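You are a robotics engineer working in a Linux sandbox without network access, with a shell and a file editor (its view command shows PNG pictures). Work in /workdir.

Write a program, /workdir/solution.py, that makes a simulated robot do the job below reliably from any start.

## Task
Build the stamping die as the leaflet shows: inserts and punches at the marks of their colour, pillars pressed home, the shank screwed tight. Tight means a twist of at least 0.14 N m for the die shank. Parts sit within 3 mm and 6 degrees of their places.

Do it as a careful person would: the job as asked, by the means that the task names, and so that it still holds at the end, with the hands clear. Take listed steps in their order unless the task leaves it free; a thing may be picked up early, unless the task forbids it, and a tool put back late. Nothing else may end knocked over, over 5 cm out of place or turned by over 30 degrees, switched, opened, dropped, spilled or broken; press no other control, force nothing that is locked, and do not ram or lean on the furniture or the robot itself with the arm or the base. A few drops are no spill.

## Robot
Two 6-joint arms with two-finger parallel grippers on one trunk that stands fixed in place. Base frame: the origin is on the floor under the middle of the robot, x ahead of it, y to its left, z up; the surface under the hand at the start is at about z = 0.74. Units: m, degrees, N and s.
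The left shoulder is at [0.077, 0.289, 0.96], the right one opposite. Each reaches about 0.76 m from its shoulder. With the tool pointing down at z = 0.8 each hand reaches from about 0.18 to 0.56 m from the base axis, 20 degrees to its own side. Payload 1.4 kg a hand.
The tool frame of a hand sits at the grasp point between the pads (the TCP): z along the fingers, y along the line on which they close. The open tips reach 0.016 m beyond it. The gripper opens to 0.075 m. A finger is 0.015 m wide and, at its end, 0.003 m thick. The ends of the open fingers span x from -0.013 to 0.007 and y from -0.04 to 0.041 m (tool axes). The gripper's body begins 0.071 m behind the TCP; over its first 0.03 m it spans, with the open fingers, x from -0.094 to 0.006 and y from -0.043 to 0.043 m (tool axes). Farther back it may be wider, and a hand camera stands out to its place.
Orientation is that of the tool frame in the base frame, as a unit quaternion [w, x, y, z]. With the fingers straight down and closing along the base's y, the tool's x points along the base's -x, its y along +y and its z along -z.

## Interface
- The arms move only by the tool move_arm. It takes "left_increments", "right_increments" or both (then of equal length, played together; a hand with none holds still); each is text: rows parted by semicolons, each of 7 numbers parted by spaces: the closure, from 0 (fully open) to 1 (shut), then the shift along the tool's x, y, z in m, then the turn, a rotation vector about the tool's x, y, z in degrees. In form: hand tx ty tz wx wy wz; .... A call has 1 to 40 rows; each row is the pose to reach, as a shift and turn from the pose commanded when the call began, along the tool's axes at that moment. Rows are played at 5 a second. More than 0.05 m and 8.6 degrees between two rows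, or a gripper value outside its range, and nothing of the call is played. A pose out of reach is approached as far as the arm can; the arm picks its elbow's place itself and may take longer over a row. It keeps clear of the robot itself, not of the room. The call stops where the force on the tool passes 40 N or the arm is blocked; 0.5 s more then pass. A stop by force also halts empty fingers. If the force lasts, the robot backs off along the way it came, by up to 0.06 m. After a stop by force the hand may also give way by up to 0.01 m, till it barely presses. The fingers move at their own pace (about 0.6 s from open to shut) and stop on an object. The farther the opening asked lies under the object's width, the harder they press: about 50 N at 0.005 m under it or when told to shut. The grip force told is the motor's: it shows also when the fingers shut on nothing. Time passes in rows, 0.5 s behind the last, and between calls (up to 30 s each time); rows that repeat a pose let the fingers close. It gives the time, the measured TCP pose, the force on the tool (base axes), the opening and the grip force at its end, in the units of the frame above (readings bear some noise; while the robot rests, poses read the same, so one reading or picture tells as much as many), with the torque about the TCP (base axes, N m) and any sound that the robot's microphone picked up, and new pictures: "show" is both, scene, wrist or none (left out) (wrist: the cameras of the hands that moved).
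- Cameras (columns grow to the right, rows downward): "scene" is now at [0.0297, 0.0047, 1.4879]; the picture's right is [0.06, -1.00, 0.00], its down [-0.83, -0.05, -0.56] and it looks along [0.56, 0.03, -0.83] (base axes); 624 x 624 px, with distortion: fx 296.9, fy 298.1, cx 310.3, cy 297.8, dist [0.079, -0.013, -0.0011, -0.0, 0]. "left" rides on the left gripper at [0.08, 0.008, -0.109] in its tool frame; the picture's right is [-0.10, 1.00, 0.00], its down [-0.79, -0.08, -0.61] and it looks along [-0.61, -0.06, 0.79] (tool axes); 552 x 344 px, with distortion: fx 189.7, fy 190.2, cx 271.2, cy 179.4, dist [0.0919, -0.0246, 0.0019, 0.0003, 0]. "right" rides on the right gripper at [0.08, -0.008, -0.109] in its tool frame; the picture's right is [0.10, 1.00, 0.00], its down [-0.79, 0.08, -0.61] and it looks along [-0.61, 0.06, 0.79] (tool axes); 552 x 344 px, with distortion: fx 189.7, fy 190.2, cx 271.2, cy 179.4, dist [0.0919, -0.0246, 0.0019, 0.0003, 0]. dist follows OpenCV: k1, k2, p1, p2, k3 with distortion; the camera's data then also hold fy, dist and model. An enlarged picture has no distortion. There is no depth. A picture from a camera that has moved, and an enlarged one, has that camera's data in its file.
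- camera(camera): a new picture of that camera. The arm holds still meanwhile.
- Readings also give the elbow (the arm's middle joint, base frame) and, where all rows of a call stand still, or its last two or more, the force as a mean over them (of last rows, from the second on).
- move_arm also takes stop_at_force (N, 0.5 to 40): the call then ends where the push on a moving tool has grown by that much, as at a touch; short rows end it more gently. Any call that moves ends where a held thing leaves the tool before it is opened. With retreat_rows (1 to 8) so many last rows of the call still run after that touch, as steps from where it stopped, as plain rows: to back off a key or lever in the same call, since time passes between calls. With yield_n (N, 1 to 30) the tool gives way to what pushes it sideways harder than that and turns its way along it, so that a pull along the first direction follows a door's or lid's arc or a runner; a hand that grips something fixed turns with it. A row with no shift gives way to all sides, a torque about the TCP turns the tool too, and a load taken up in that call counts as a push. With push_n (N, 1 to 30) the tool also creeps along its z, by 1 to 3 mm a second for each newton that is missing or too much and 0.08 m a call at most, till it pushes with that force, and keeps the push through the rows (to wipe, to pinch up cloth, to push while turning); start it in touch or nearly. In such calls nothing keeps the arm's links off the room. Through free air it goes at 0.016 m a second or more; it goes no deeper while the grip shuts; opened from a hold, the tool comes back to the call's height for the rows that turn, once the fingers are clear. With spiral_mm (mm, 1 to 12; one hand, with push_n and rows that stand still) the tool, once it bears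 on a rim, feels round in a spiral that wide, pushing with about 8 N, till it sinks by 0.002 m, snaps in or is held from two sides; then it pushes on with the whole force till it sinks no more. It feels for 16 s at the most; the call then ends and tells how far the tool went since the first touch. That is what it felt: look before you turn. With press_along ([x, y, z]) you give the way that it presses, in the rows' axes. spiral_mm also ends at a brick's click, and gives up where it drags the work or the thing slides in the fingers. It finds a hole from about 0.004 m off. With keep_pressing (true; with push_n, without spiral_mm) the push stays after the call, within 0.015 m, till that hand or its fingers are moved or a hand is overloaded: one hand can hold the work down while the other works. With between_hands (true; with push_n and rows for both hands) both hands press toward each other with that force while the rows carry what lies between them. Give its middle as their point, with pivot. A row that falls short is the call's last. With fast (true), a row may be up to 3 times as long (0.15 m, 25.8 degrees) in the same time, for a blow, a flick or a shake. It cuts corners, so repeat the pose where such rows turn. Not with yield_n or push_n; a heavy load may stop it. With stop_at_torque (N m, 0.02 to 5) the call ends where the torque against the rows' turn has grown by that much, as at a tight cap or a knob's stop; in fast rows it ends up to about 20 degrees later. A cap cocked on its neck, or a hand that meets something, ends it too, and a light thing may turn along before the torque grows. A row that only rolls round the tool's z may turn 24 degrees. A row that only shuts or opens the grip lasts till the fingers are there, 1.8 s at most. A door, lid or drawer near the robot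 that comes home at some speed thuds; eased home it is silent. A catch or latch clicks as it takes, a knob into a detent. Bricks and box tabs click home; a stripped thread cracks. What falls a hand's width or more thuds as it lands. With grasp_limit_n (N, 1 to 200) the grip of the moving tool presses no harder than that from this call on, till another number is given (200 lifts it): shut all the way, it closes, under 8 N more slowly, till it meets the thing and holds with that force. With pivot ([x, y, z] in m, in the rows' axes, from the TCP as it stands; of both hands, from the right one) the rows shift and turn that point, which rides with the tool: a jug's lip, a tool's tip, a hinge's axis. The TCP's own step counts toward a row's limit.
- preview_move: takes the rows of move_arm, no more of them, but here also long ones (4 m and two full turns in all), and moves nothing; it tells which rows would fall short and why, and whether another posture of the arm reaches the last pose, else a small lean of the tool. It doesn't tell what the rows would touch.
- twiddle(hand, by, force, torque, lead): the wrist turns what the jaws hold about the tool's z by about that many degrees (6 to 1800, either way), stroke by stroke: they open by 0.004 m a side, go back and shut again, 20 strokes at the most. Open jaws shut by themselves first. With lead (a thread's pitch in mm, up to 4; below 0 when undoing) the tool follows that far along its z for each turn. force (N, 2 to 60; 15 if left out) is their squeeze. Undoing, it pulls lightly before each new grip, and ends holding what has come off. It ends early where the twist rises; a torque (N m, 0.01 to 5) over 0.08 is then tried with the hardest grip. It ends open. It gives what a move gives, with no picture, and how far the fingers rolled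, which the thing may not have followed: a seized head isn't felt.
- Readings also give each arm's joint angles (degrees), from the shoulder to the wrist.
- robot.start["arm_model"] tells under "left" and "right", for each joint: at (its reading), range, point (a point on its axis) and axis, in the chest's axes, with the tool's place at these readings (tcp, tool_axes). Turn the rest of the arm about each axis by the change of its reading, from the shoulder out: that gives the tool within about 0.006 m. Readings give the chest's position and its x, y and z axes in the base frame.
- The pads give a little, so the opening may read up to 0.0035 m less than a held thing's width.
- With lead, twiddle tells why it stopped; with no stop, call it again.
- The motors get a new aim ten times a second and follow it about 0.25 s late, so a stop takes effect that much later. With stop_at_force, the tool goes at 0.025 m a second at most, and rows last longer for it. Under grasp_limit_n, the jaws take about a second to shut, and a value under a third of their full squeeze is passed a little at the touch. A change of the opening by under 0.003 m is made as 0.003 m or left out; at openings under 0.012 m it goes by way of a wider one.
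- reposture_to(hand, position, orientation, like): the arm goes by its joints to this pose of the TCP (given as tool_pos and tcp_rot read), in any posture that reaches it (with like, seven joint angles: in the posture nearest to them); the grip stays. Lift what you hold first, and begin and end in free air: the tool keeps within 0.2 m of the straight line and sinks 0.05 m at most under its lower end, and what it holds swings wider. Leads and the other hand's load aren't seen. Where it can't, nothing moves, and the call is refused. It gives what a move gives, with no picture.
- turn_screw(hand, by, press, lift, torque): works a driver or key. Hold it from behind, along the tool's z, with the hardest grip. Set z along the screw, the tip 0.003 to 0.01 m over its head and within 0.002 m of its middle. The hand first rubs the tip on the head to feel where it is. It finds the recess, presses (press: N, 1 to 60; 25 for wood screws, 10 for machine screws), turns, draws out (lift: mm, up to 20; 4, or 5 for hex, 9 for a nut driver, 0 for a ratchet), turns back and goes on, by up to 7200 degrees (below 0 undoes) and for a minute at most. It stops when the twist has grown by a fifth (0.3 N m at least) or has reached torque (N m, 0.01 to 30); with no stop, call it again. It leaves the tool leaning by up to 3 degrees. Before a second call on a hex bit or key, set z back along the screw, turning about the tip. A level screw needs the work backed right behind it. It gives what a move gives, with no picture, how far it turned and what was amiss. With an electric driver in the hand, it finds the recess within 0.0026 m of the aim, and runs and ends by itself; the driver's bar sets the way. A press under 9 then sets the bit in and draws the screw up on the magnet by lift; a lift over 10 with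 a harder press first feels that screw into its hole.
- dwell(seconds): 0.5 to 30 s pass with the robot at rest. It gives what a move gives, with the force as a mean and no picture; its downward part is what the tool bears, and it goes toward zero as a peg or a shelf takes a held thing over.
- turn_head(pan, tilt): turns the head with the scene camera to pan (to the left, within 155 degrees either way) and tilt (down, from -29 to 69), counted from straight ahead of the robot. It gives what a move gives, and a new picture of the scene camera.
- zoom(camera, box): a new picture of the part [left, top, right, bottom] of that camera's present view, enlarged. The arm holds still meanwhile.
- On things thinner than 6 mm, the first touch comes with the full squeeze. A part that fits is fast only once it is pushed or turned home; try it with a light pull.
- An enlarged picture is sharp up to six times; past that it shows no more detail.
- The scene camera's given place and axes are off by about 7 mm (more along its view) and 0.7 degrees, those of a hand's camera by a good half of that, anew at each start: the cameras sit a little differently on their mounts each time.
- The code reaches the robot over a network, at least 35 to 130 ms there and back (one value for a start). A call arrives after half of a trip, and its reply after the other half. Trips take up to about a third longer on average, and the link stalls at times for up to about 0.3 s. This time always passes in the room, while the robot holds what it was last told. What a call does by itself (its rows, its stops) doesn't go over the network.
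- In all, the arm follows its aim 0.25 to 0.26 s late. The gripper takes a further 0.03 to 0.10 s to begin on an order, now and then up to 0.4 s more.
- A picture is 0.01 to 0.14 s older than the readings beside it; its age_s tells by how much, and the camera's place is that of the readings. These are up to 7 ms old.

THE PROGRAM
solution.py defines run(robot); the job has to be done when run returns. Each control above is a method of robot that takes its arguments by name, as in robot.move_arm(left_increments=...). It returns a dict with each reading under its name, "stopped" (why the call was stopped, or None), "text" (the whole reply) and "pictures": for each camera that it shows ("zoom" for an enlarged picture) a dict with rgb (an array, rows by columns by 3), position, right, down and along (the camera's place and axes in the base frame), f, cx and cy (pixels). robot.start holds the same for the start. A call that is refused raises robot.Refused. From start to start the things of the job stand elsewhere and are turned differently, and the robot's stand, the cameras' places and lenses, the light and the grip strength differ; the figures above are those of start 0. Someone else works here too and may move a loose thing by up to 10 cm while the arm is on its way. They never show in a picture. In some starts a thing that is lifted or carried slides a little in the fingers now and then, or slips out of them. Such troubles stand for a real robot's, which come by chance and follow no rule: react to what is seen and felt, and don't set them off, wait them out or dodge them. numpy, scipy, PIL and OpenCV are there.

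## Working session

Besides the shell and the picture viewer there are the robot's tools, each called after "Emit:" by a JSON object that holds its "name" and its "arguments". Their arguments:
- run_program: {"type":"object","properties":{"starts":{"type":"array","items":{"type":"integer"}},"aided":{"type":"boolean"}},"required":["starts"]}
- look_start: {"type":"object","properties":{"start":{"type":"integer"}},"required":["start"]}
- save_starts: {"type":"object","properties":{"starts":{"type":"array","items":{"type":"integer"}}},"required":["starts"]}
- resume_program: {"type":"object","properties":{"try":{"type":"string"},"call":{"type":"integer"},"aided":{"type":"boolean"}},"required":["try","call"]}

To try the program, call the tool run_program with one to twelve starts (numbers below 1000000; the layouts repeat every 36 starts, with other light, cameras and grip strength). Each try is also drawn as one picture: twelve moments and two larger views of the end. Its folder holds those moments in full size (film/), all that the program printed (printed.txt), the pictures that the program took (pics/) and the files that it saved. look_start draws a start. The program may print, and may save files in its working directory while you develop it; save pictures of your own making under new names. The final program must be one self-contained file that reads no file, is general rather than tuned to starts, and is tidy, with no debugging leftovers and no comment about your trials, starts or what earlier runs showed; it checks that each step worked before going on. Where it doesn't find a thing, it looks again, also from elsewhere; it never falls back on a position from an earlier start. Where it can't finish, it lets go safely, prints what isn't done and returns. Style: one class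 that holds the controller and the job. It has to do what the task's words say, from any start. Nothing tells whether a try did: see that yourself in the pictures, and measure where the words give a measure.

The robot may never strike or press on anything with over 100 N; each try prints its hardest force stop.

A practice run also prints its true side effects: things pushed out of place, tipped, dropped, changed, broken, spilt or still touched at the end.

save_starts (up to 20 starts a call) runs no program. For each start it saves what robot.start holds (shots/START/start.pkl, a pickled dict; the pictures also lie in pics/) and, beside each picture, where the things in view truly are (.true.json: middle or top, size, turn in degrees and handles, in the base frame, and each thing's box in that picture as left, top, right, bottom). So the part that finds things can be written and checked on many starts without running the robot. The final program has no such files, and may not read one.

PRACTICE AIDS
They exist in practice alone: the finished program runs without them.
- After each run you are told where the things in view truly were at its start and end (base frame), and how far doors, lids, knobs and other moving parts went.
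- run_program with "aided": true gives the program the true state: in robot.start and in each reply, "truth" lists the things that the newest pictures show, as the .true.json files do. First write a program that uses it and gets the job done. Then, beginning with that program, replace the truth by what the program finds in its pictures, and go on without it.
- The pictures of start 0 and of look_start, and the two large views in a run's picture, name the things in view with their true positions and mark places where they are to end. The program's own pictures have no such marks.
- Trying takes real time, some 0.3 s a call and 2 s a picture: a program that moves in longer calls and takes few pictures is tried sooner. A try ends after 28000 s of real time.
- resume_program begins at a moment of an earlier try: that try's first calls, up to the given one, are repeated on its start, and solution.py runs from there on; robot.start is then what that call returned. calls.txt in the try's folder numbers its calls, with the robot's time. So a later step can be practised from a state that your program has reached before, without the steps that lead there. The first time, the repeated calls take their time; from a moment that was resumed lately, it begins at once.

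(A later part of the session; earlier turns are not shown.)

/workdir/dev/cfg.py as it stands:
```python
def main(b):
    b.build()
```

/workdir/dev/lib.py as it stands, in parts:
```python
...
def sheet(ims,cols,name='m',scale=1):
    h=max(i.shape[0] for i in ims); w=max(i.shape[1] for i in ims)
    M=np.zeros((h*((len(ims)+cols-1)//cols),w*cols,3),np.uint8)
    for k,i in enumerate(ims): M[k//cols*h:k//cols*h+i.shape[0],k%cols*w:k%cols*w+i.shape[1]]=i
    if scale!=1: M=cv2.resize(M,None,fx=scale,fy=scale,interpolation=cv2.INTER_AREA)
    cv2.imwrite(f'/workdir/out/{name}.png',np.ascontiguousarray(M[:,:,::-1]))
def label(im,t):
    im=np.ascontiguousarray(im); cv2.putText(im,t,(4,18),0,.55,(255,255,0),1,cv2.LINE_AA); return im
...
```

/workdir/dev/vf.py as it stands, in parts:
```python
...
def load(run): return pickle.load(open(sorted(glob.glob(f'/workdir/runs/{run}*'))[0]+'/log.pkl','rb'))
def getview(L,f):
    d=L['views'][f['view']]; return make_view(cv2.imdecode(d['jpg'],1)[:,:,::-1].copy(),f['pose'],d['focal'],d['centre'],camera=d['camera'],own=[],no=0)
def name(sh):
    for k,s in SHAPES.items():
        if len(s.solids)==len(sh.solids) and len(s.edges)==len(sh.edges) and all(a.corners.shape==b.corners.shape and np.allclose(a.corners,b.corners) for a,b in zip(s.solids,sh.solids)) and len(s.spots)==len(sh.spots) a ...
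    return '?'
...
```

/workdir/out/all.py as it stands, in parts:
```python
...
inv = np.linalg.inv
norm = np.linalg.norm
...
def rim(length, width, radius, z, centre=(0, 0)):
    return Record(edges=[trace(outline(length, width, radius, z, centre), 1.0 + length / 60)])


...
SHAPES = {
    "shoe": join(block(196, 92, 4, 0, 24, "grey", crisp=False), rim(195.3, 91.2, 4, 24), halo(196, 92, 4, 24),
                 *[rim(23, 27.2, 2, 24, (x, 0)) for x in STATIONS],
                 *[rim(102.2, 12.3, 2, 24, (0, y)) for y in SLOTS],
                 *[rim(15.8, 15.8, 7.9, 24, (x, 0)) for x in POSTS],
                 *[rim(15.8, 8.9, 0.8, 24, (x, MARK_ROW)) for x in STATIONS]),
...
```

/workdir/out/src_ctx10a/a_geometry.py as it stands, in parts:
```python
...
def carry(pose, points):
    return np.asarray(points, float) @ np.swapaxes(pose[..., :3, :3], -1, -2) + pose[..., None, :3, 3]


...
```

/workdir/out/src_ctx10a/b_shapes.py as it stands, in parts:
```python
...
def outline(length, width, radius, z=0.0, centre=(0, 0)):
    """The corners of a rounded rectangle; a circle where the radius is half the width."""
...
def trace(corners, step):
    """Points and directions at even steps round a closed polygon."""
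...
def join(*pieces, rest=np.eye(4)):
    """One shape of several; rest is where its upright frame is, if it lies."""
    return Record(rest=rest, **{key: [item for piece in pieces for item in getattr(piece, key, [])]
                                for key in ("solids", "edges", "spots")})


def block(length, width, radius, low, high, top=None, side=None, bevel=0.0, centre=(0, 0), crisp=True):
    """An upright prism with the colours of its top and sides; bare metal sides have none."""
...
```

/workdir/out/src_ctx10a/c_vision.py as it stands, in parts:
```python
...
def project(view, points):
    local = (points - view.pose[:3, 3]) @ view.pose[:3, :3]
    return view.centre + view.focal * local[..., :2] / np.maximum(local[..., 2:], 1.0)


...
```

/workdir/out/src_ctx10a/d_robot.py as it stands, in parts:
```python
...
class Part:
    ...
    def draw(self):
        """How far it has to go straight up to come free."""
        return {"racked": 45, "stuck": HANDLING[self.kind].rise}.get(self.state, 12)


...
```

```bash
cd /workdir; ALL=1 dev/tg 045_start43 290 375 190; cat runs/045_start43/printed.txt | head -30; cat dev/vf.py dev/off.py
```

```text
[291 t579 f295] travel [-1.3 -0.1 0.3] 
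[292 t579 f298] see_grip [-1.4 0.2 -2.2 -0.4 -1.1 0.2] s0.62 [-5.5 0.2 -5.3 -0.2 -0.1 0.1] s0.54 [-2.2 0.3 -1. -0.1 -1.5 0.1] s0.44
[292 t579 f299] see_die [ 0.5 0.6 1.4 0.5 -0.3 0. ] s0.63
[293 t581 f299] glide [-0.1 0.8 -1.4] 127.5
[294 t582 f299] glide [-0.9 0.4 -1.2] 122.7
[295 t583 f299] glide [ 0. 0.8 -0.6] 123.3
[296 t584 f299] glide [ 0.7 0.7 -0.1] 123.8
[297 t585 f299] glide [ 0.7 -0.8 1.6] 125.6
[298 t586 f299] glide [ 7.8 -4.9 8.7] C 118.6
[299 t588 f299] glide [-0.8 -1.6 1. ] C 122.7
[300 t589 f299] glide [-0.9 -0.2 -1.1] 120.6
[301 t590 f299] glide [ 0.3 -0.5 0.6] 122.3
[302 t591 f299] glide [ 4.8 -2.6 8.4] C 118.4
[303 t592 f299] glide [ 0.4 0. -0.1] C 121.3
[304 t594 f299] glide [ 5.4 -2.1 7. ] C 117.0
[305 t595 f299] glide [ 0.8 -0.5 1.5] C 121.5
[306 t596 f299] glide [ 0.3 -0.2 0.3] 120.3
[307 t597 f299] glide [ 3.3 -1.7 5.4] C 115.4
[307 t597 f299] enter pillar left [-0. -1.3 0. ]
[308 t598 f299] glide [ 8.3 -4.3 8.3] C 113.2
[309 t600 f299] lean [ -0. -0. -18.] [284.7 83.9 847.4] [4.5, -0.9, 10.1]
[310 t601 f299] lean [ -0. -0. -23.] [230.1 134.8 799.4] [0.3, -1.0, -2.1]
[311 t602 f299] lean [ -0. -0. -28.] [207.5 150.9 773.5] [-0.6, 1.6, 0.1]
[312 t602 f299] TEXT move_arm left hand out of reach, approached as far as the arm can: row 1 (row 1: the arm would meet the robot's body; short by 0.01 m and 1.0 degrees)
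[312 t603 f299] !! play a move fell short
[313 t604 f299] regain left False
[314 t608 f299] glide [ 2.4 -1. -1.2] C 161.1
[315 t613 f299] travel [-3.3 3. -6.1] 
[316 t615 f299] glide [ 4.8 -5.3 12.5] C 130.1
[317 t616 f299] glide [ 1.9 -0.1 -1.7] C 131.5
[318 t617 f299] glide [-1. -0.1 -1.6] 131.5
[319 t618 f299] glide [-1.4 -0.3 0.3] 133.4
[320 t619 f299] glide [ 0.7 0.6 -0.8] 132.3
[321 t621 f299] glide [ 4.5 -5.9 11.7] C 129.3
[322 t622 f299] glide [-1.5 -0.3 -3.2] C 129.1
[323 t623 f299] glide [ 0.1 1.4 -4.1] 128.2
[324 t624 f299] glide [-1.8 0.4 -1.2] 131.1
[325 t625 f299] glide [1.5 0.6 1.2] 133.5
[326 t627 f299] glide [-4.3 0.5 -2. ] C 115.6
[326 t627 f299] enter pillar left [-1.6 0. 0.7]
[327 t628 f299] glide [-5.5 1.5 -1.4] C 100.2
[328 t629 f299] lean [0. 0. 0.] [496.7 29.4 840.1] [-1.1, -1.1, 0.3]
[330 t632 f299] glide [ 1.4 -1.2 3.5] 148.6
[330 t632 f299] put_away left
[331 t633 f299] glide [ 1.8 -0.1 1.8] C 170.4
[333 t642 f299] travel [1.1 0.7 1.8] 
[333 t642 f299] free_hands
[336 t642 f307] review [] [] [-1.9 -0.4 -1.5 -0.2 -0.2 -0. ] s0.70 8
[338 t653 f307] travel [ 1.4 -0.9 3.8] 
[339 t653 f308] find_closely pillar [495.8 22.6 746.6] [0.41]
[340 t654 f308] glide [ 0.6 -0.6 0.4] 145.4
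[341 t656 f308] glide [-0.2 -2.4 1.7] 106.6
[342 t657 f308] glide [0.7 0.1 0.1] 105.0
[343 t658 f308] !! grasp the fingers missed the pillar
[344 t659 f308] lean [0. 0. 0.] [495.9 22.4 843.6] [0.1, 0.1, 1.2]
[346 t662 f308] glide [0.2 2.5 0.4] C 154.5
[348 t671 f308] travel [-0.3 -1.3 1. ] 
[348 t671 f308] free_hands
[351 t671 f316] review [] [] [ 0.2 0.4 -1.3 -0.3 -0.1 0. ] s0.70 8
[353 t682 f316] travel [-0.4 0.1 -1. ] 
[354 t682 f317] !! find_closely the pillar is not where it was
[355 t684 f317] glide [-1.8 -0.4 -2. ] C 171.9
[357 t693 f317] travel [-1.3 -0.1 1.4] 
[357 t693 f317] free_hands
[360 t693 f333] review [] [('lying pillar', ([177., 613.]))] [ 0.1 0.4 -1.1 -0.3 -0.1 0. ] s0.70 16
[362 t708 f333] travel [-1.2 -2.2 -0.7] 
[363 t708 f334] find_closely pillar [501.8 -13.6 745.8] [0.56]
[364 t709 f334] glide [-0. -0.5 0.5] 144.6
[365 t711 f334] glide [ 0.3 -0.6 0.6] 104.7
[366 t712 f334] grasp pillar w 12.9
[367 t714 f334] glide [ 0.3 0. -0.3] 147.2
[367 t714 f334] take pillar left cost 0.82 tilt 25 open 32
[369 t722 f334] travel [-0.7 0.7 -1.7] 
[370 t722 f337] see_grip [-2.3 0. -3.4 -0.6 -0.2 0.3] s0.66 [-0.9 0. 0.9 -0.3 -2.2 0.2] s0.52 [-0.5 0.1 -0. -0.5 -0.5 0.3] s0.52
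[370 t722 f338] see_die [-0.7 -0.7 -0.9 0.3 -0.4 -0. ] s0.54
[371 t723 f338] glide [ 0.5 -0.7 -0.3] 125.1
[372 t724 f338] glide [-0.3 -0.4 -1.1] 119.4
[373 t726 f338] glide [ 0.4 -1.1 0.6] C 107.1
[373 t726 f338] enter pillar left [0. 0. 0.]
[374 t727 f338] glide [ 0.9 -0.6 1.8] C 103.3
[375 t727 f338] TEXT move_arm heard: snap
[375 t729 f338] lean [ -0. -0. -18.] [267.2 90.1 840.9] [-0.7, -0.8, 17.6]
[375 t729 f338] press pillar True 'snap' 18.0 [ 2.7 -0.9 -0.6]
Trouble: a move fell short.
Trouble: the fingers missed the pillar.
Trouble: the pillar is not where it was.
Trouble: the pillar is not where it was.
Trouble: the pillar is not where it was.
Trouble: the fingers missed the pillar.
Trouble: the pillar is not where it was.
Trouble: the pillar is not where it was.
Trouble: the pillar is not where it was.
Trouble: the pillar is not where it was.
Trouble: the pillar is not where it was.
Not done: pillar, stripper, spring, spring, bush, bush, holder, red punch, yellow punch, blue punch, grey punch, top plate, shank, tightening the shank
[438 t832 f446] real 440 cpu 73
"""vf.py RUN [fit numbers]: list or draw logged fits"""
from harness import *
def load(run): return pickle.load(open(sorted(glob.glob(f'/workdir/runs/{run}*'))[0]+'/log.pkl','rb'))
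def getview(L,f):
    d=L['views'][f['view']]; return make_view(cv2.imdecode(d['jpg'],1)[:,:,::-1].copy(),f['pose'],d['focal'],d['centre'],camera=d['camera'],own=[],no=0)
def name(sh):
    for k,s in SHAPES.items():
        if len(s.solids)==len(sh.solids) and len(s.edges)==len(sh.edges) and all(a.corners.shape==b.corners.shape and np.allclose(a.corners,b.corners) for a,b in zip(s.solids,sh.solids)) and len(s.spots)==len(sh.spots) and all(np.array_equal(a,b) for a,b in zip(s.spots,sh.spots)): return k
    return '?'
if __name__=='__main__':
    L=load(sys.argv[1]); a=sys.argv[2:]
    if a and a[0]=='l':
        for i,f in list(enumerate(L['fits']))[int(a[1]):int(a[2])]:
            v=L['views'][f['view']]; print(i,'call',v['call'],v['camera'],f['by'],name(f['bodies'][0][0]),len(f['bodies']),round(f['support'],2),vector_of(inv(f['pivot'])@f['move']@f['pivot']))
    else:
        ims=[]; k=2 if len(a)<=4 else 1
        for t in a:
            f=L['fits'][int(t.rstrip('r'))]; v=getview(L,f); B=[(s,f['move']@p) for s,p in f['bodies']]
            im=cv2.resize(v.rgb,None,fx=k,fy=k,interpolation=cv2.INTER_CUBIC) if t.endswith('r') else draw(v,B,f['others'],k=k)
            if v.camera=='scene': im=crop(im,v,B,k,60)
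            ims.append(label(im,f"{t} {f['support']:.2f}"))
        sheet(ims,2 if k==2 else 3,scale=.75 if k==2 else 1)
import sys,pickle
sys.path.insert(0,'/workdir/dev')
from lib import *
def load(run,state,call=None):
    b=DieBuilder.__new__(DieBuilder); vars(b).update(pickle.load(open(f'/workdir/runs/{run}/state_{state}.pkl','rb')))
    if call:
        L=pickle.load(open(f'/workdir/runs/{run}/log.pkl','rb'))['log']; b.reading=[d for d in L if d['n']<=call and 'left_tool_pos' in d][-1]
    return b
def why(b,hand,joints,points,obstacles,floor=TABLE):
    arm=b.arms[hand]; chain=arm.base@np.array(frames(hand,np.atleast_2d(joints)+arm.offsets)); cloud=carry(chain[-1]@arm.tip,points)
    fore=carry(chain[2],np.linspace([-60,0,60],LINKS[3],8)); aims=forward(hand,joints)
    return np.array([clearance(cloud,obstacles),clearance(cloud[:,len(PALM_SKIN):],[CROSSBAR]),clearance(fore,obstacles,65)-40,clearance(carry(aims,HULL),[TRUNK]),cloud[...,2].min()-floor,cloud[:,:len(PALM_SKIN),2].min()-TABLE]).round(1)
```

```bash
cd /workdir; python3 dev/vf.py 045_start43 294 295 295r 298; python3 - <<'E'
import pickle,numpy as np
np.set_printoptions(precision=1,suppress=True,linewidth=200)
L=pickle.load(open('/workdir/runs/045_start43/log.pkl','rb'))['log']
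for d in L:
    if 296<=d['n']<=312 and 'left_tool_pos' in d: print(d['n'],np.array(d['left_tool_pos'])*1000,d['left_contact_force'],d['left_torque'],d['left_opening'],d['left_joint angles'])
E
```

```text
296 [264.5  97.  861.5] [-0.2, 0.3, -0.7] [0.02, -0.04, 0.01] 0.0129 [47.4, 1.0, 0.0, 131.7, 27.8, 100.4, 23.5]
297 [264.5  95.5 863.2] [-0.1, -1.0, -0.8] [-0.01, -0.02, 0.0] 0.0129 [47.5, 0.8, 0.0, 131.6, 27.8, 100.3, 23.3]
298 [271.8  91.3 855.9] [-0.3, 1.4, 5.6] [0.13, 0.09, -0.01] 0.0129 [47.7, 1.9, 0.0, 132.8, 23.5, 101.5, 23.2]
299 [261.5  95.3 860.3] [0.8, -0.5, -2.3] [0.0, -0.04, 0.01] 0.0129 [48.1, 0.4, 0.0, 132.8, 26.6, 100.6, 23.7]
300 [261.3  96.7 858.3] [-1.0, 1.0, -0.7] [-0.02, 0.0, -0.01] 0.0129 [47.8, 1.1, 0.0, 132.4, 27.2, 100.4, 23.5]
301 [262.5  96.4 860. ] [0.3, -0.4, -2.1] [0.02, -0.03, 0.02] 0.0129 [47.6, 0.9, 0.0, 132.3, 27.2, 100.3, 23.5]
302 [267.2  94.2 855.8] [0.4, 0.4, 3.9] [0.15, 0.13, -0.02] 0.0129 [47.6, 1.3, 0.0, 133.2, 24.4, 100.7, 23.1]
303 [265.8  95.7 859. ] [-1.0, 0.5, -2.1] [-0.01, -0.03, 0.03] 0.0129 [47.4, 1.7, 0.0, 131.7, 27.0, 100.6, 23.4]
304 [270.9  93.5 854.4] [0.0, 1.3, 1.4] [0.05, 0.06, 0.02] 0.0129 [47.2, 2.4, 0.0, 132.4, 24.4, 100.9, 23.1]
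305 [264.2  94.5 859.1] [-0.5, 0.4, -2.6] [-0.01, -0.03, -0.03] 0.0129 [47.6, 1.2, 0.0, 132.2, 26.5, 100.2, 23.4]
306 [263.7  94.8 858. ] [0.8, 0.0, -1.6] [0.01, -0.05, -0.01] 0.0129 [47.8, 1.6, 0.0, 132.1, 26.8, 100.5, 23.5]
307 [266.8  93.3 852.9] [0.1, -0.3, 3.9] [0.11, 0.12, -0.03] 0.0129 [47.6, 2.3, 0.0, 132.8, 24.5, 100.6, 23.4]
308 [271.8  90.6 850.5] [1.4, 0.5, 3.6] [0.11, 0.04, -0.07] 0.0129 [47.8, 2.8, 0.0, 133.2, 22.3, 101.4, 23.2]
309 [279.2  90.7 844.5] [4.5, -0.9, 10.1] [0.06, 0.14, -0.04] 0.0129 [47.4, 4.2, 0.0, 133.7, 19.7, 102.8, 23.0]
310 [223.7 141.2 799.5] [0.3, -1.0, -2.1] [-0.01, -0.05, -0.01] 0.0129 [47.5, 9.6, 0.0, 138.8, 25.7, 100.5, 23.1]
311 [200.8 156.9 774.3] [-0.6, 1.6, 0.1] [0.01, -0.02, -0.07] 0.0129 [47.5, 13.8, 0.0, 142.4, 22.7, 98.5, 23.6]
312 [193.2 159.4 763.5] [-0.1, 1.5, 1.6] [0.03, 0.05, 0.04] 0.0129 [47.3, 15.9, 0.0, 143.8, 20.2, 97.0, 23.9]
```

View /workdir/out/m.png

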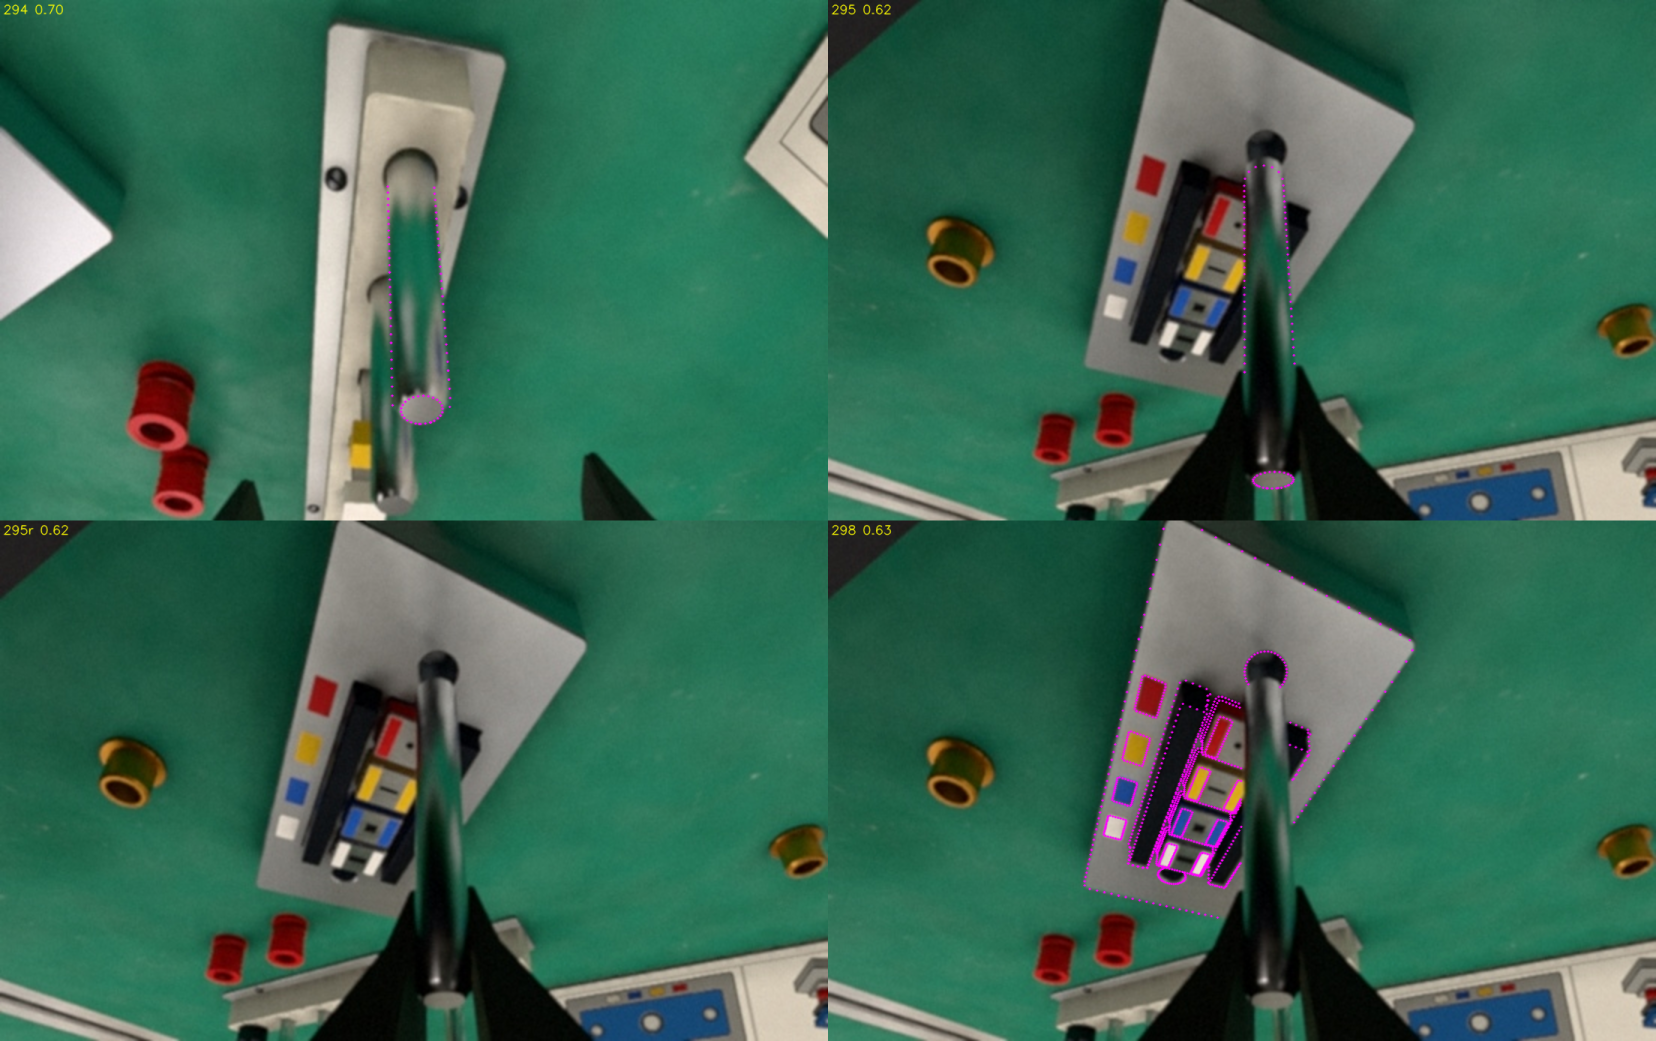

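```bash
cd /workdir; cat dev/vz.py; cat > dev/pe.py <<'E'
from vf import *
ims=[]
for run in sys.argv[1:]:
    L=load(run)
    F=[(i,f) for i,f in enumerate(L['fits']) if f['by']=='see_grip' and name(f['bodies'][0][0])=='pillar'][::3]
    for i,f in F[:2]:
        v=getview(L,f); B=[(s,f['move']@p) for s,p in f['bodies']]; k=6
        c=project(v,carry(B[0][1],[[0,0,4]]))[0]; x,y=(c*k).astype(int)
        im=draw(v,B,f['others'],k=k); raw=cv2.resize(v.rgb,None,fx=k,fy=k,interpolation=cv2.INTER_CUBIC)
        for m in(im,raw): ims.append(label(m[max(y-130,0):y+130,max(x-110,0):x+110].copy(),f"{run[-2:]} {i} {f['support']:.2f}"))
sheet(ims,8)
E
cd dev; python3 pe.py 045_start43 045_start40 045_start44 045_start46 045_start47 045_start2 045_start37 045_start17
```

```text
"""vz.py RUN fit...: magnified crop round the fitted bodies"""
from vf import *
ims=[]
for t in sys.argv[1:]:
    run,i=t.split(':'); L=load(run); f=L['fits'][int(i.rstrip('r'))]; v=getview(L,f); B=[(s,f['move']@p) for s,p in f['bodies']]
    P=project(v,corners_of(B)); k=int(np.clip(400/np.ptp(P,axis=0).max(),1,6))
    im=cv2.resize(v.rgb,None,fx=k,fy=k,interpolation=cv2.INTER_CUBIC) if i.endswith('r') else draw(v,B,f['others'],k=k)
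    ims.append(label(crop(im,v,B,k,30),f"{t} {f['support']:.2f}"))
sheet(ims,3)
```

View /workdir/out/m.png

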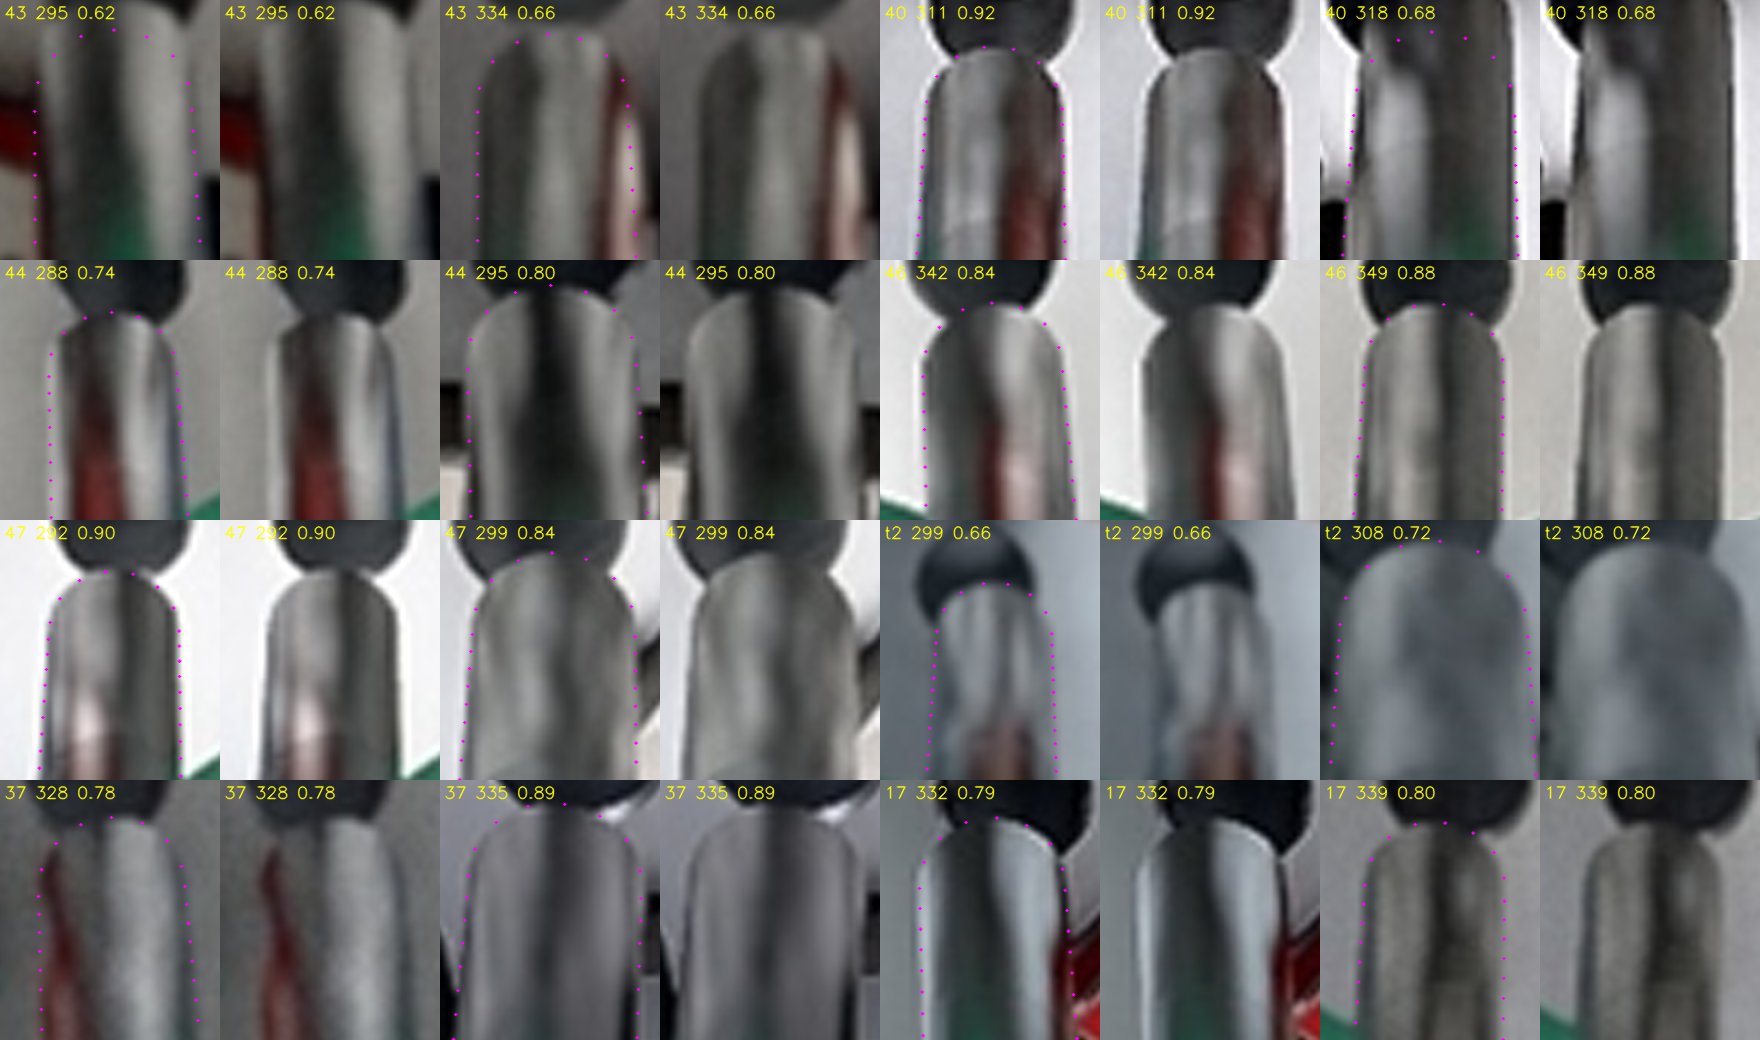

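```bash
cd /workdir; dev/tg 045_start40 330 440 200 | grep -v "^\[[0-9]* t[0-9]* f[0-9]*\] glide" | head -50; cat > dev/pe2.py <<'E'
from vf import *
import lib
ims=[]
P=join(block(14, 14, 7, 0, 116, side="any", bevel=2), rim(10, 10, 5, 116),Record(edges=[trace(outline(13.8,13.8,6.9,0),.4)]))
for run in sorted(glob.glob('/workdir/runs/04[45]_*')):
    run=run.split('/')[-1]; L=pickle.load(open(f'/workdir/runs/{run}/log.pkl','rb'))
    A=[(i,f) for i,f in enumerate(L['fits']) if f['by']=='see_grip' and name(f['bodies'][0][0])=='pillar']
    for j in range(0,len(A),3):
        i,f=A[j]; v=getview(L,f); old=max(A[j:j+3],key=lambda a:a[1]['support']-.06*(a[0]>i))[1]
        fits=[]
        for d,(_,g) in enumerate(A[j:j+3]):
            r=lib._al(v,[(P,g['bodies'][0][1])],g['others'],g['pivot'],g['spread']) if 0 else harness_align(v,[(P,g['bodies'][0][1])],g['others'],g['pivot'],g['spread'])
            fits.append((r.support-.06*(d>0),r.move@g['bodies'][0][1]))
        s,pose=max(fits,key=lambda a:a[0]); T=f['pivot']; p0=f['bodies'][0][1]
        e=lambda p:(carry(inv(T),[p[:3,3]])-carry(inv(T),[p0[:3,3]]))[0]
        po=old['move']@old['bodies'][0][1]
        print(run,i,'old',(po-p0)[:3,3].round(1),round(old['support'],2),'new',(pose-p0)[:3,3].round(1),round(s,2),'diff',norm((pose-po)[:2,3]).round(1),'tilt',np.degrees(np.arccos(min(1,pose[:3,2]@p0[:3,2]))).round(1))
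        if norm((pose-po)[:2,3])>1:
            k=4; c=project(v,carry(pose,[[0,0,4]]))[0]; x,y=(c*k).astype(int)
            im=draw(v,[(P,pose)],f['others'],k=k); im=draw(v,[(SHAPES['pillar'],po)],f['others'],im=im,col=(0,255,255),k=k)
            ims.append(label(im[max(y-150,0):y+110,max(x-110,0):x+110].copy(),f"{run[-2:]} {i} {s:.2f}"))
sheet(ims,8)
E
sed -i 's/^from vf import \*/from vf import *\nimport harness; harness_align=harness._align/' dev/pe2.py; cd dev; python3 pe2.py
```

```text
[376 t687 f325] see_grip [-0.4 -0.1 -0.3 0.1 0.3 -0. ] s0.69 [ 0.1 -0.1 0.7 0.2 0.4 -0. ] s0.68 [ 0.1 -0. 0.2 0.2 -0.2 -0. ] s0.75
[430 t752 f329] see_grip [ 0.4 -0.1 -0.1 -0. -0.3 0. ] s0.68 [ 2.5 -0.1 1.9 -0.1 -1.8 0. ] s0.72 [ 3.7 -0.2 3.2 -0.2 -2.5 0. ] s0.78
[437 t762 f330] press pillar True 'snap' 18.0 [-3.5 -4.7 3.6]
045_start17 332 old [-0.8 -0.3 -0.5] 0.79 new [-0.7 -0.2 -0.5] 0.74 diff 0.1 tilt 0.2
045_start17 339 old [0.9 1.5 0.4] 0.8 new [1.1 1.4 0.4] 0.82 diff 0.2 tilt 1.1
045_start2 299 old [ 0.6  1.7 -0.3] 0.66 new [ 0.6  1.5 -0. ] 0.71 diff 0.2 tilt 0.6
045_start2 308 old [0.1 1.4 0. ] 0.72 new [ 0.1  1.4 -0.1] 0.78 diff 0.0 tilt 0.3
045_start37 328 old [ 0.8 -0.5  0.3] 0.78 new [ 0.8 -0.4  0.3] 0.75 diff 0.1 tilt 0.5
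045_start37 335 old [ 1.5 -0.2  0.6] 0.89 new [ 1.4 -0.3  0.6] 0.83 diff 0.1 tilt 0.6
045_start40 311 old [2.2 0.7 2.6] 0.92 new [2.  0.6 2.7] 0.88 diff 0.2 tilt 0.4
045_start40 318 old [ 0.3 -0.2 -0.7] 0.68 new [-0.2 -0.9 -0.4] 0.6 diff 0.9 tilt 0.7
045_start40 322 old [ 0.1 -0.3  0.4] 0.69 new [-4.2 -7.2  0.2] 0.66 diff 8.1 tilt 5.0
045_start40 326 old [  0.7   1.  -15.8] 0.78 new [-5.3 -8.4  0.4] 0.65 diff 11.1 tilt 6.1
045_start43 295 old [2.2 0.1 2.5] 0.62 new [-0.8  1.8  2.5] 0.64 diff 3.5 tilt 1.0
045_start43 334 old [ 0.2 -1.5  4. ] 0.66 new [ 1.2 -0.5  4.2] 0.65 diff 1.4 tilt 0.8
045_start44 288 old [ 0.8 -2.3  0.3] 0.74 new [ 0.8 -2.2  0.4] 0.72 diff 0.1 tilt 0.8
045_start44 295 old [ 1.1 -0.4  0.6] 0.8 new [ 1.  -0.5  0.6] 0.82 diff 0.2 tilt 0.8
045_start46 342 old [ 1.  -0.6  2.1] 0.84 new [ 1.2 -0.7  2.2] 0.84 diff 0.2 tilt 0.6
045_start46 349 old [ 1.3  0.6 -1.2] 0.88 new [ 1.2  0.4 -1. ] 0.87 diff 0.2 tilt 0.4
045_start47 292 old [1.4 0.6 0.7] 0.9 new [1.4 0.4 0.7] 0.88 diff 0.2 tilt 0.5
045_start47 299 old [1.1 1.5 0.5] 0.84 new [1.2 1.4 0.3] 0.8 diff 0.1 tilt 0.5
```

View /workdir/out/m.png

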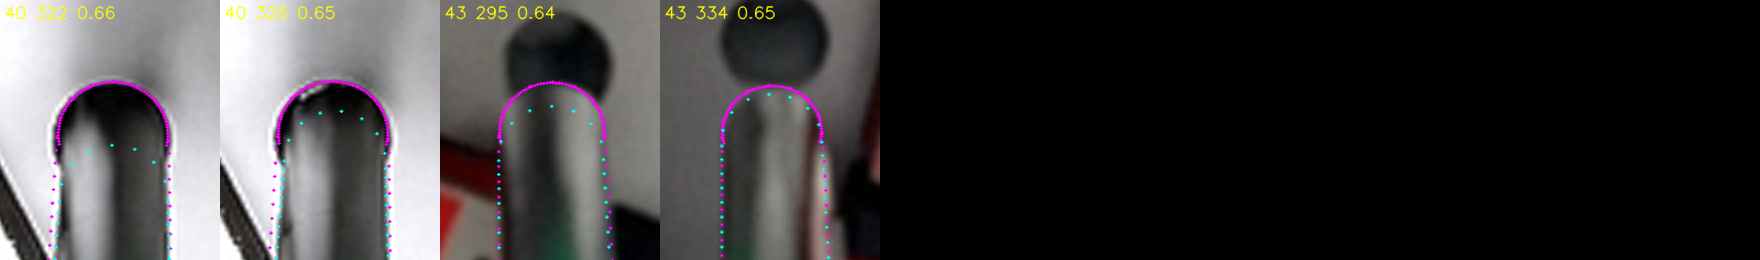

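```bash
cd /workdir; ALL=1 dev/tg 045_start40 300 338 200; cp out/m.png out/m1.png;  python3 dev/vf.py 045_start40 317 318 318r 322
```

```text
[300 t584 f311] grasp pillar w 12.9
[301 t586 f311] glide [ 0.7 -0.2 0.2] 145.3
[301 t586 f311] take pillar right cost 0.19 tilt 15 open 32
[302 t588 f311] travel [ 0.5 -0.4 1.3] 
[303 t588 f314] see_grip [-2.2 -0.8 -2.1 0.3 -0.2 -0.1] s0.92 [-1.9 -0.6 -1.2 0.3 -1. -0.1] s0.70 [-3.9 -0.4 -3.2 0.4 -1. -0.1] s0.64
[303 t588 f315] see_die [-0.4 -0.9 0.5 0.7 0.1 -0.2] s0.65
[304 t590 f315] glide [-0.1 0.2 1.3] 128.5
[305 t591 f315] glide [ 0. -0.8 -0.4] 121.7
[306 t592 f315] glide [ 0.2 -0.8 -0.5] 121.7
[307 t594 f315] glide [0.6 0.5 1.4] C 109.5
[307 t594 f315] enter pillar right [ 0. -0. 0.]
[308 t595 f315] glide [0.4 1.3 0.8] C 104.0
[309 t595 f315] TEXT move_arm heard: snap
[309 t597 f315] lean [ -0. -0. -18.] [368. 34.1 840.2] [1.0, -0.8, 19.1]
[309 t597 f315] press pillar True 'snap' 18.0 [-0.9 -0.6 -3. ]
[310 t599 f315] lean [0. 0. 0.] [369.5 34.7 842.6] [-1.5, -2.5, -0.7]
[312 t602 f315] glide [-0. -0.8 -1.9] 132.7
[314 t603 f316] see_die [-0.9 -0.1 0.4 0.8 0.2 -0.2] s0.64
[314 t603 f317] seated pillar True [ 0.2 0.3 0. -0.3 0.2 0. ] s0.85
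[314 t603 f317] == STEP fit_part 6 True fail 0
[315 t607 f317] travel [ 0.4 -0.8 4. ] 
[316 t607 f318] find_closely pillar [ 490.6 -104. 745.7] [0.73]
[317 t608 f318] glide [-0.3 -1. -1.3] 142.3
[318 t610 f318] glide [ 0.2 -0.7 -0.7] 102.9
[319 t611 f318] grasp pillar w 12.9
[320 t614 f318] glide [-0.6 0.1 0.3] 148.0
[320 t614 f318] take pillar right cost 0.09 tilt 10 open 32
[321 t619 f318] travel [-1.2 1.2 5.5] 
[322 t619 f321] see_grip [-0.5 -0.8 0.8 -0.3 0.4 0. ] s0.68 [ 1.3 -0.9 2.7 -0.4 -1.3 0.1] s0.72 [-0.9 -0.8 0.2 -0.2 0.5 0. ] s0.72
[322 t619 f322] see_die [ 0.3 0.4 0.3 0.7 -0. 0.2] s0.67
[323 t620 f322] glide [-0.4 0.9 11.6] 141.8
[324 t622 f322] glide [-0.8 0.9 16.5] 141.7
[325 t623 f322] glide [-1.1 0.7 16.6] 141.8
[326 t624 f322] glide [-1.1 0.5 16.7] 141.9
[327 t626 f322] glide [-1.4 0.6 16.4] 141.6
[328 t628 f322] glide [-1.5 0.9 29.9] C 141.1
[329 t630 f322] glide [-0.6 -1. -1.8] C 142.4
[330 t631 f322] glide [2.4 0.9 0.9] 145.1
[331 t632 f322] glide [-0.1 0.2 -2.5] 141.6
[332 t633 f322] glide [-0.2 -0.4 -0.9] 143.2
[333 t635 f322] glide [-0.6 0.7 15.7] C 126.9
[334 t636 f322] glide [-0.7 -1.5 -1.6] C 128.3
[335 t638 f322] glide [-0.9 -1.5 -0.9] 129.0
[336 t638 f322] glide [-0.8 -0.6 -1.6] 128.3
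[337 t640 f322] glide [-0.5 -1. -0.9] 129.0
[338 t641 f322] glide [-0.5 -1.7 15.9] C 127.1
```

View /workdir/out/m.png

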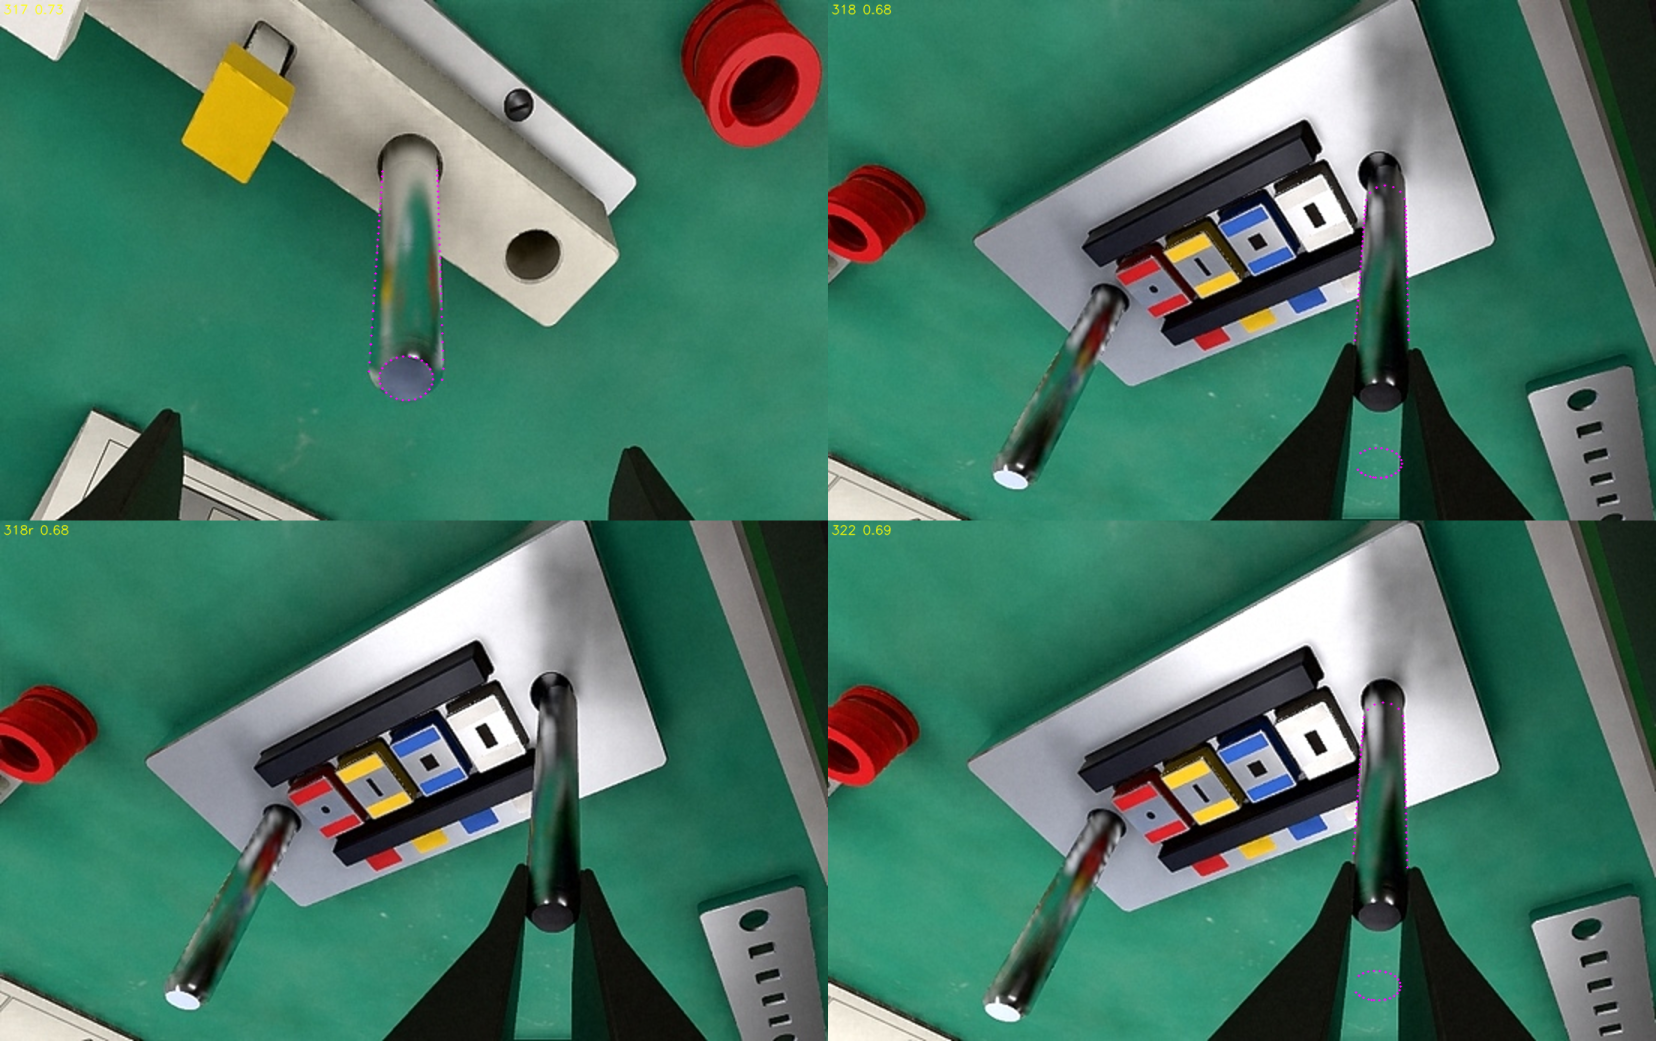

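```bash
cd /workdir/dev; cat > pe2.py <<'E'
from vf import *
import harness; AL=harness._align
ims=[]
P=join(block(14, 14, 7, 0, 116, side="any", bevel=2),Record(edges=[trace(outline(13.8,13.8,6.9,0),.6),trace(outline(10,10,5,116),.6)]))
for run in sorted(glob.glob('/workdir/runs/04[2345]_*')):
    run=run.split('/')[-1]
    try: L=pickle.load(open(f'/workdir/runs/{run}/log.pkl','rb'))
    except Exception: continue
    A=[(i,f) for i,f in enumerate(L['fits']) if f['by']=='see_grip' and name(f['bodies'][0][0])=='pillar']
    for j in range(0,len(A),3):
        i,f=A[j]; v=getview(L,f); old=max(A[j:j+3],key=lambda a:a[1]['support']-.06*(a[0]>i))[1]
        fits=[]; p0=f['bodies'][0][1]
        for d in range(0,30,5):
            r=AL(v,[(P,at(z=-d)@p0)],f['others'],f['pivot'],f['spread'])
            fits.append((r.support-.06*(d>0),r.move@at(z=-d)@p0))
        s,pose=max(fits,key=lambda a:a[0]); T=f['pivot']
        po=old['move']@old['bodies'][0][1]
        print(run,i,'old',(po-p0)[:3,3].round(1),round(old['support'],2),'new',(pose-p0)[:3,3].round(1),np.round([a[0] for a in fits],2),'diff',norm((pose-po)[:2,3]).round(1),'tilt',np.degrees(np.arccos(min(1,pose[:3,2]@p0[:3,2]))).round(1))
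sheet(ims,8) if ims else 0
E
python3 pe2.py
```

```text
045_start17 332 old [-0.8 -0.3 -0.5] 0.79 new [-0.8 -0.3 -0.6] [0.77 0.71 0.7  0.38 0.39 0.39] diff 0.0 tilt 0.2
045_start17 339 old [0.9 1.5 0.4] 0.8 new [1.  1.3 0.5] [0.84 0.77 0.56 0.38 0.38 0.36] diff 0.2 tilt 1.1
045_start2 299 old [ 0.6  1.7 -0.3] 0.66 new [ 0.6  1.6 -0.2] [0.68 0.66 0.58 0.61 0.48 0.48] diff 0.1 tilt 0.6
045_start2 308 old [0.1 1.4 0. ] 0.72 new [ 0.3  1.5 -0.5] [0.77 0.71 0.48 0.48 0.4  0.38] diff 0.1 tilt 0.1
045_start37 328 old [ 0.8 -0.5  0.3] 0.78 new [ 0.8 -0.4  0.3] [0.76 0.69 0.5  0.48 0.43 0.43] diff 0.1 tilt 0.5
045_start37 335 old [ 1.5 -0.2  0.6] 0.89 new [ 1.3 -0.3  0.7] [0.86 0.79 0.51 0.47 0.46 0.44] diff 0.2 tilt 0.7
045_start40 311 old [2.2 0.7 2.6] 0.92 new [2.  0.6 2.7] [0.89 0.82 0.56 0.51 0.54 0.54] diff 0.1 tilt 0.4
045_start40 318 old [ 0.3 -0.2 -0.7] 0.68 new [  1.1   1.2 -20.9] [0.57 0.52 0.54 0.74 0.77 0.76] diff 1.6 tilt 0.5
045_start40 322 old [ 0.1 -0.3  0.4] 0.69 new [  0.7   0.3 -20.7] [0.58 0.55 0.63 0.71 0.75 0.75] diff 0.8 tilt 0.3
045_start40 326 old [  0.7   1.  -15.8] 0.78 new [ -0.4  -0.5 -20.8] [0.56 0.5  0.56 0.72 0.74 0.73] diff 1.9 tilt 0.5
045_start43 295 old [2.2 0.1 2.5] 0.62 new [-0.8  1.8  2.7] [0.67 0.54 0.47 0.47 0.44 0.39] diff 3.5 tilt 0.8
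045_start43 334 old [ 0.2 -1.5  4. ] 0.66 new [ 1.2 -0.5  4.3] [0.67 0.51 0.49 0.4  0.41 0.38] diff 1.4 tilt 0.8
045_start44 288 old [ 0.8 -2.3  0.3] 0.74 new [ 0.9 -2.2  0.3] [0.73 0.67 0.4  0.45 0.45 0.37] diff 0.1 tilt 0.8
045_start44 295 old [ 1.1 -0.4  0.6] 0.8 new [ 0.9 -0.5  0.7] [0.84 0.77 0.74 0.44 0.42 0.28] diff 0.2 tilt 0.9
045_start46 342 old [ 1.  -0.6  2.1] 0.84 new [ 1.1 -0.7  2.3] [0.86 0.79 0.49 0.51 0.49 0.45] diff 0.1 tilt 0.7
045_start46 349 old [ 1.3  0.6 -1.2] 0.88 new [ 1.2  0.4 -0.9] [0.88 0.81 0.59 0.53 0.53 0.47] diff 0.2 tilt 0.5
045_start47 292 old [1.4 0.6 0.7] 0.9 new [1.4 0.5 0.6] [0.88 0.82 0.64 0.58 0.53 0.5 ] diff 0.2 tilt 0.5
045_start47 299 old [1.1 1.5 0.5] 0.84 new [1.1 1.4 0.4] [0.82 0.75 0.52 0.48 0.39 0.41] diff 0.1 tilt 0.6
```

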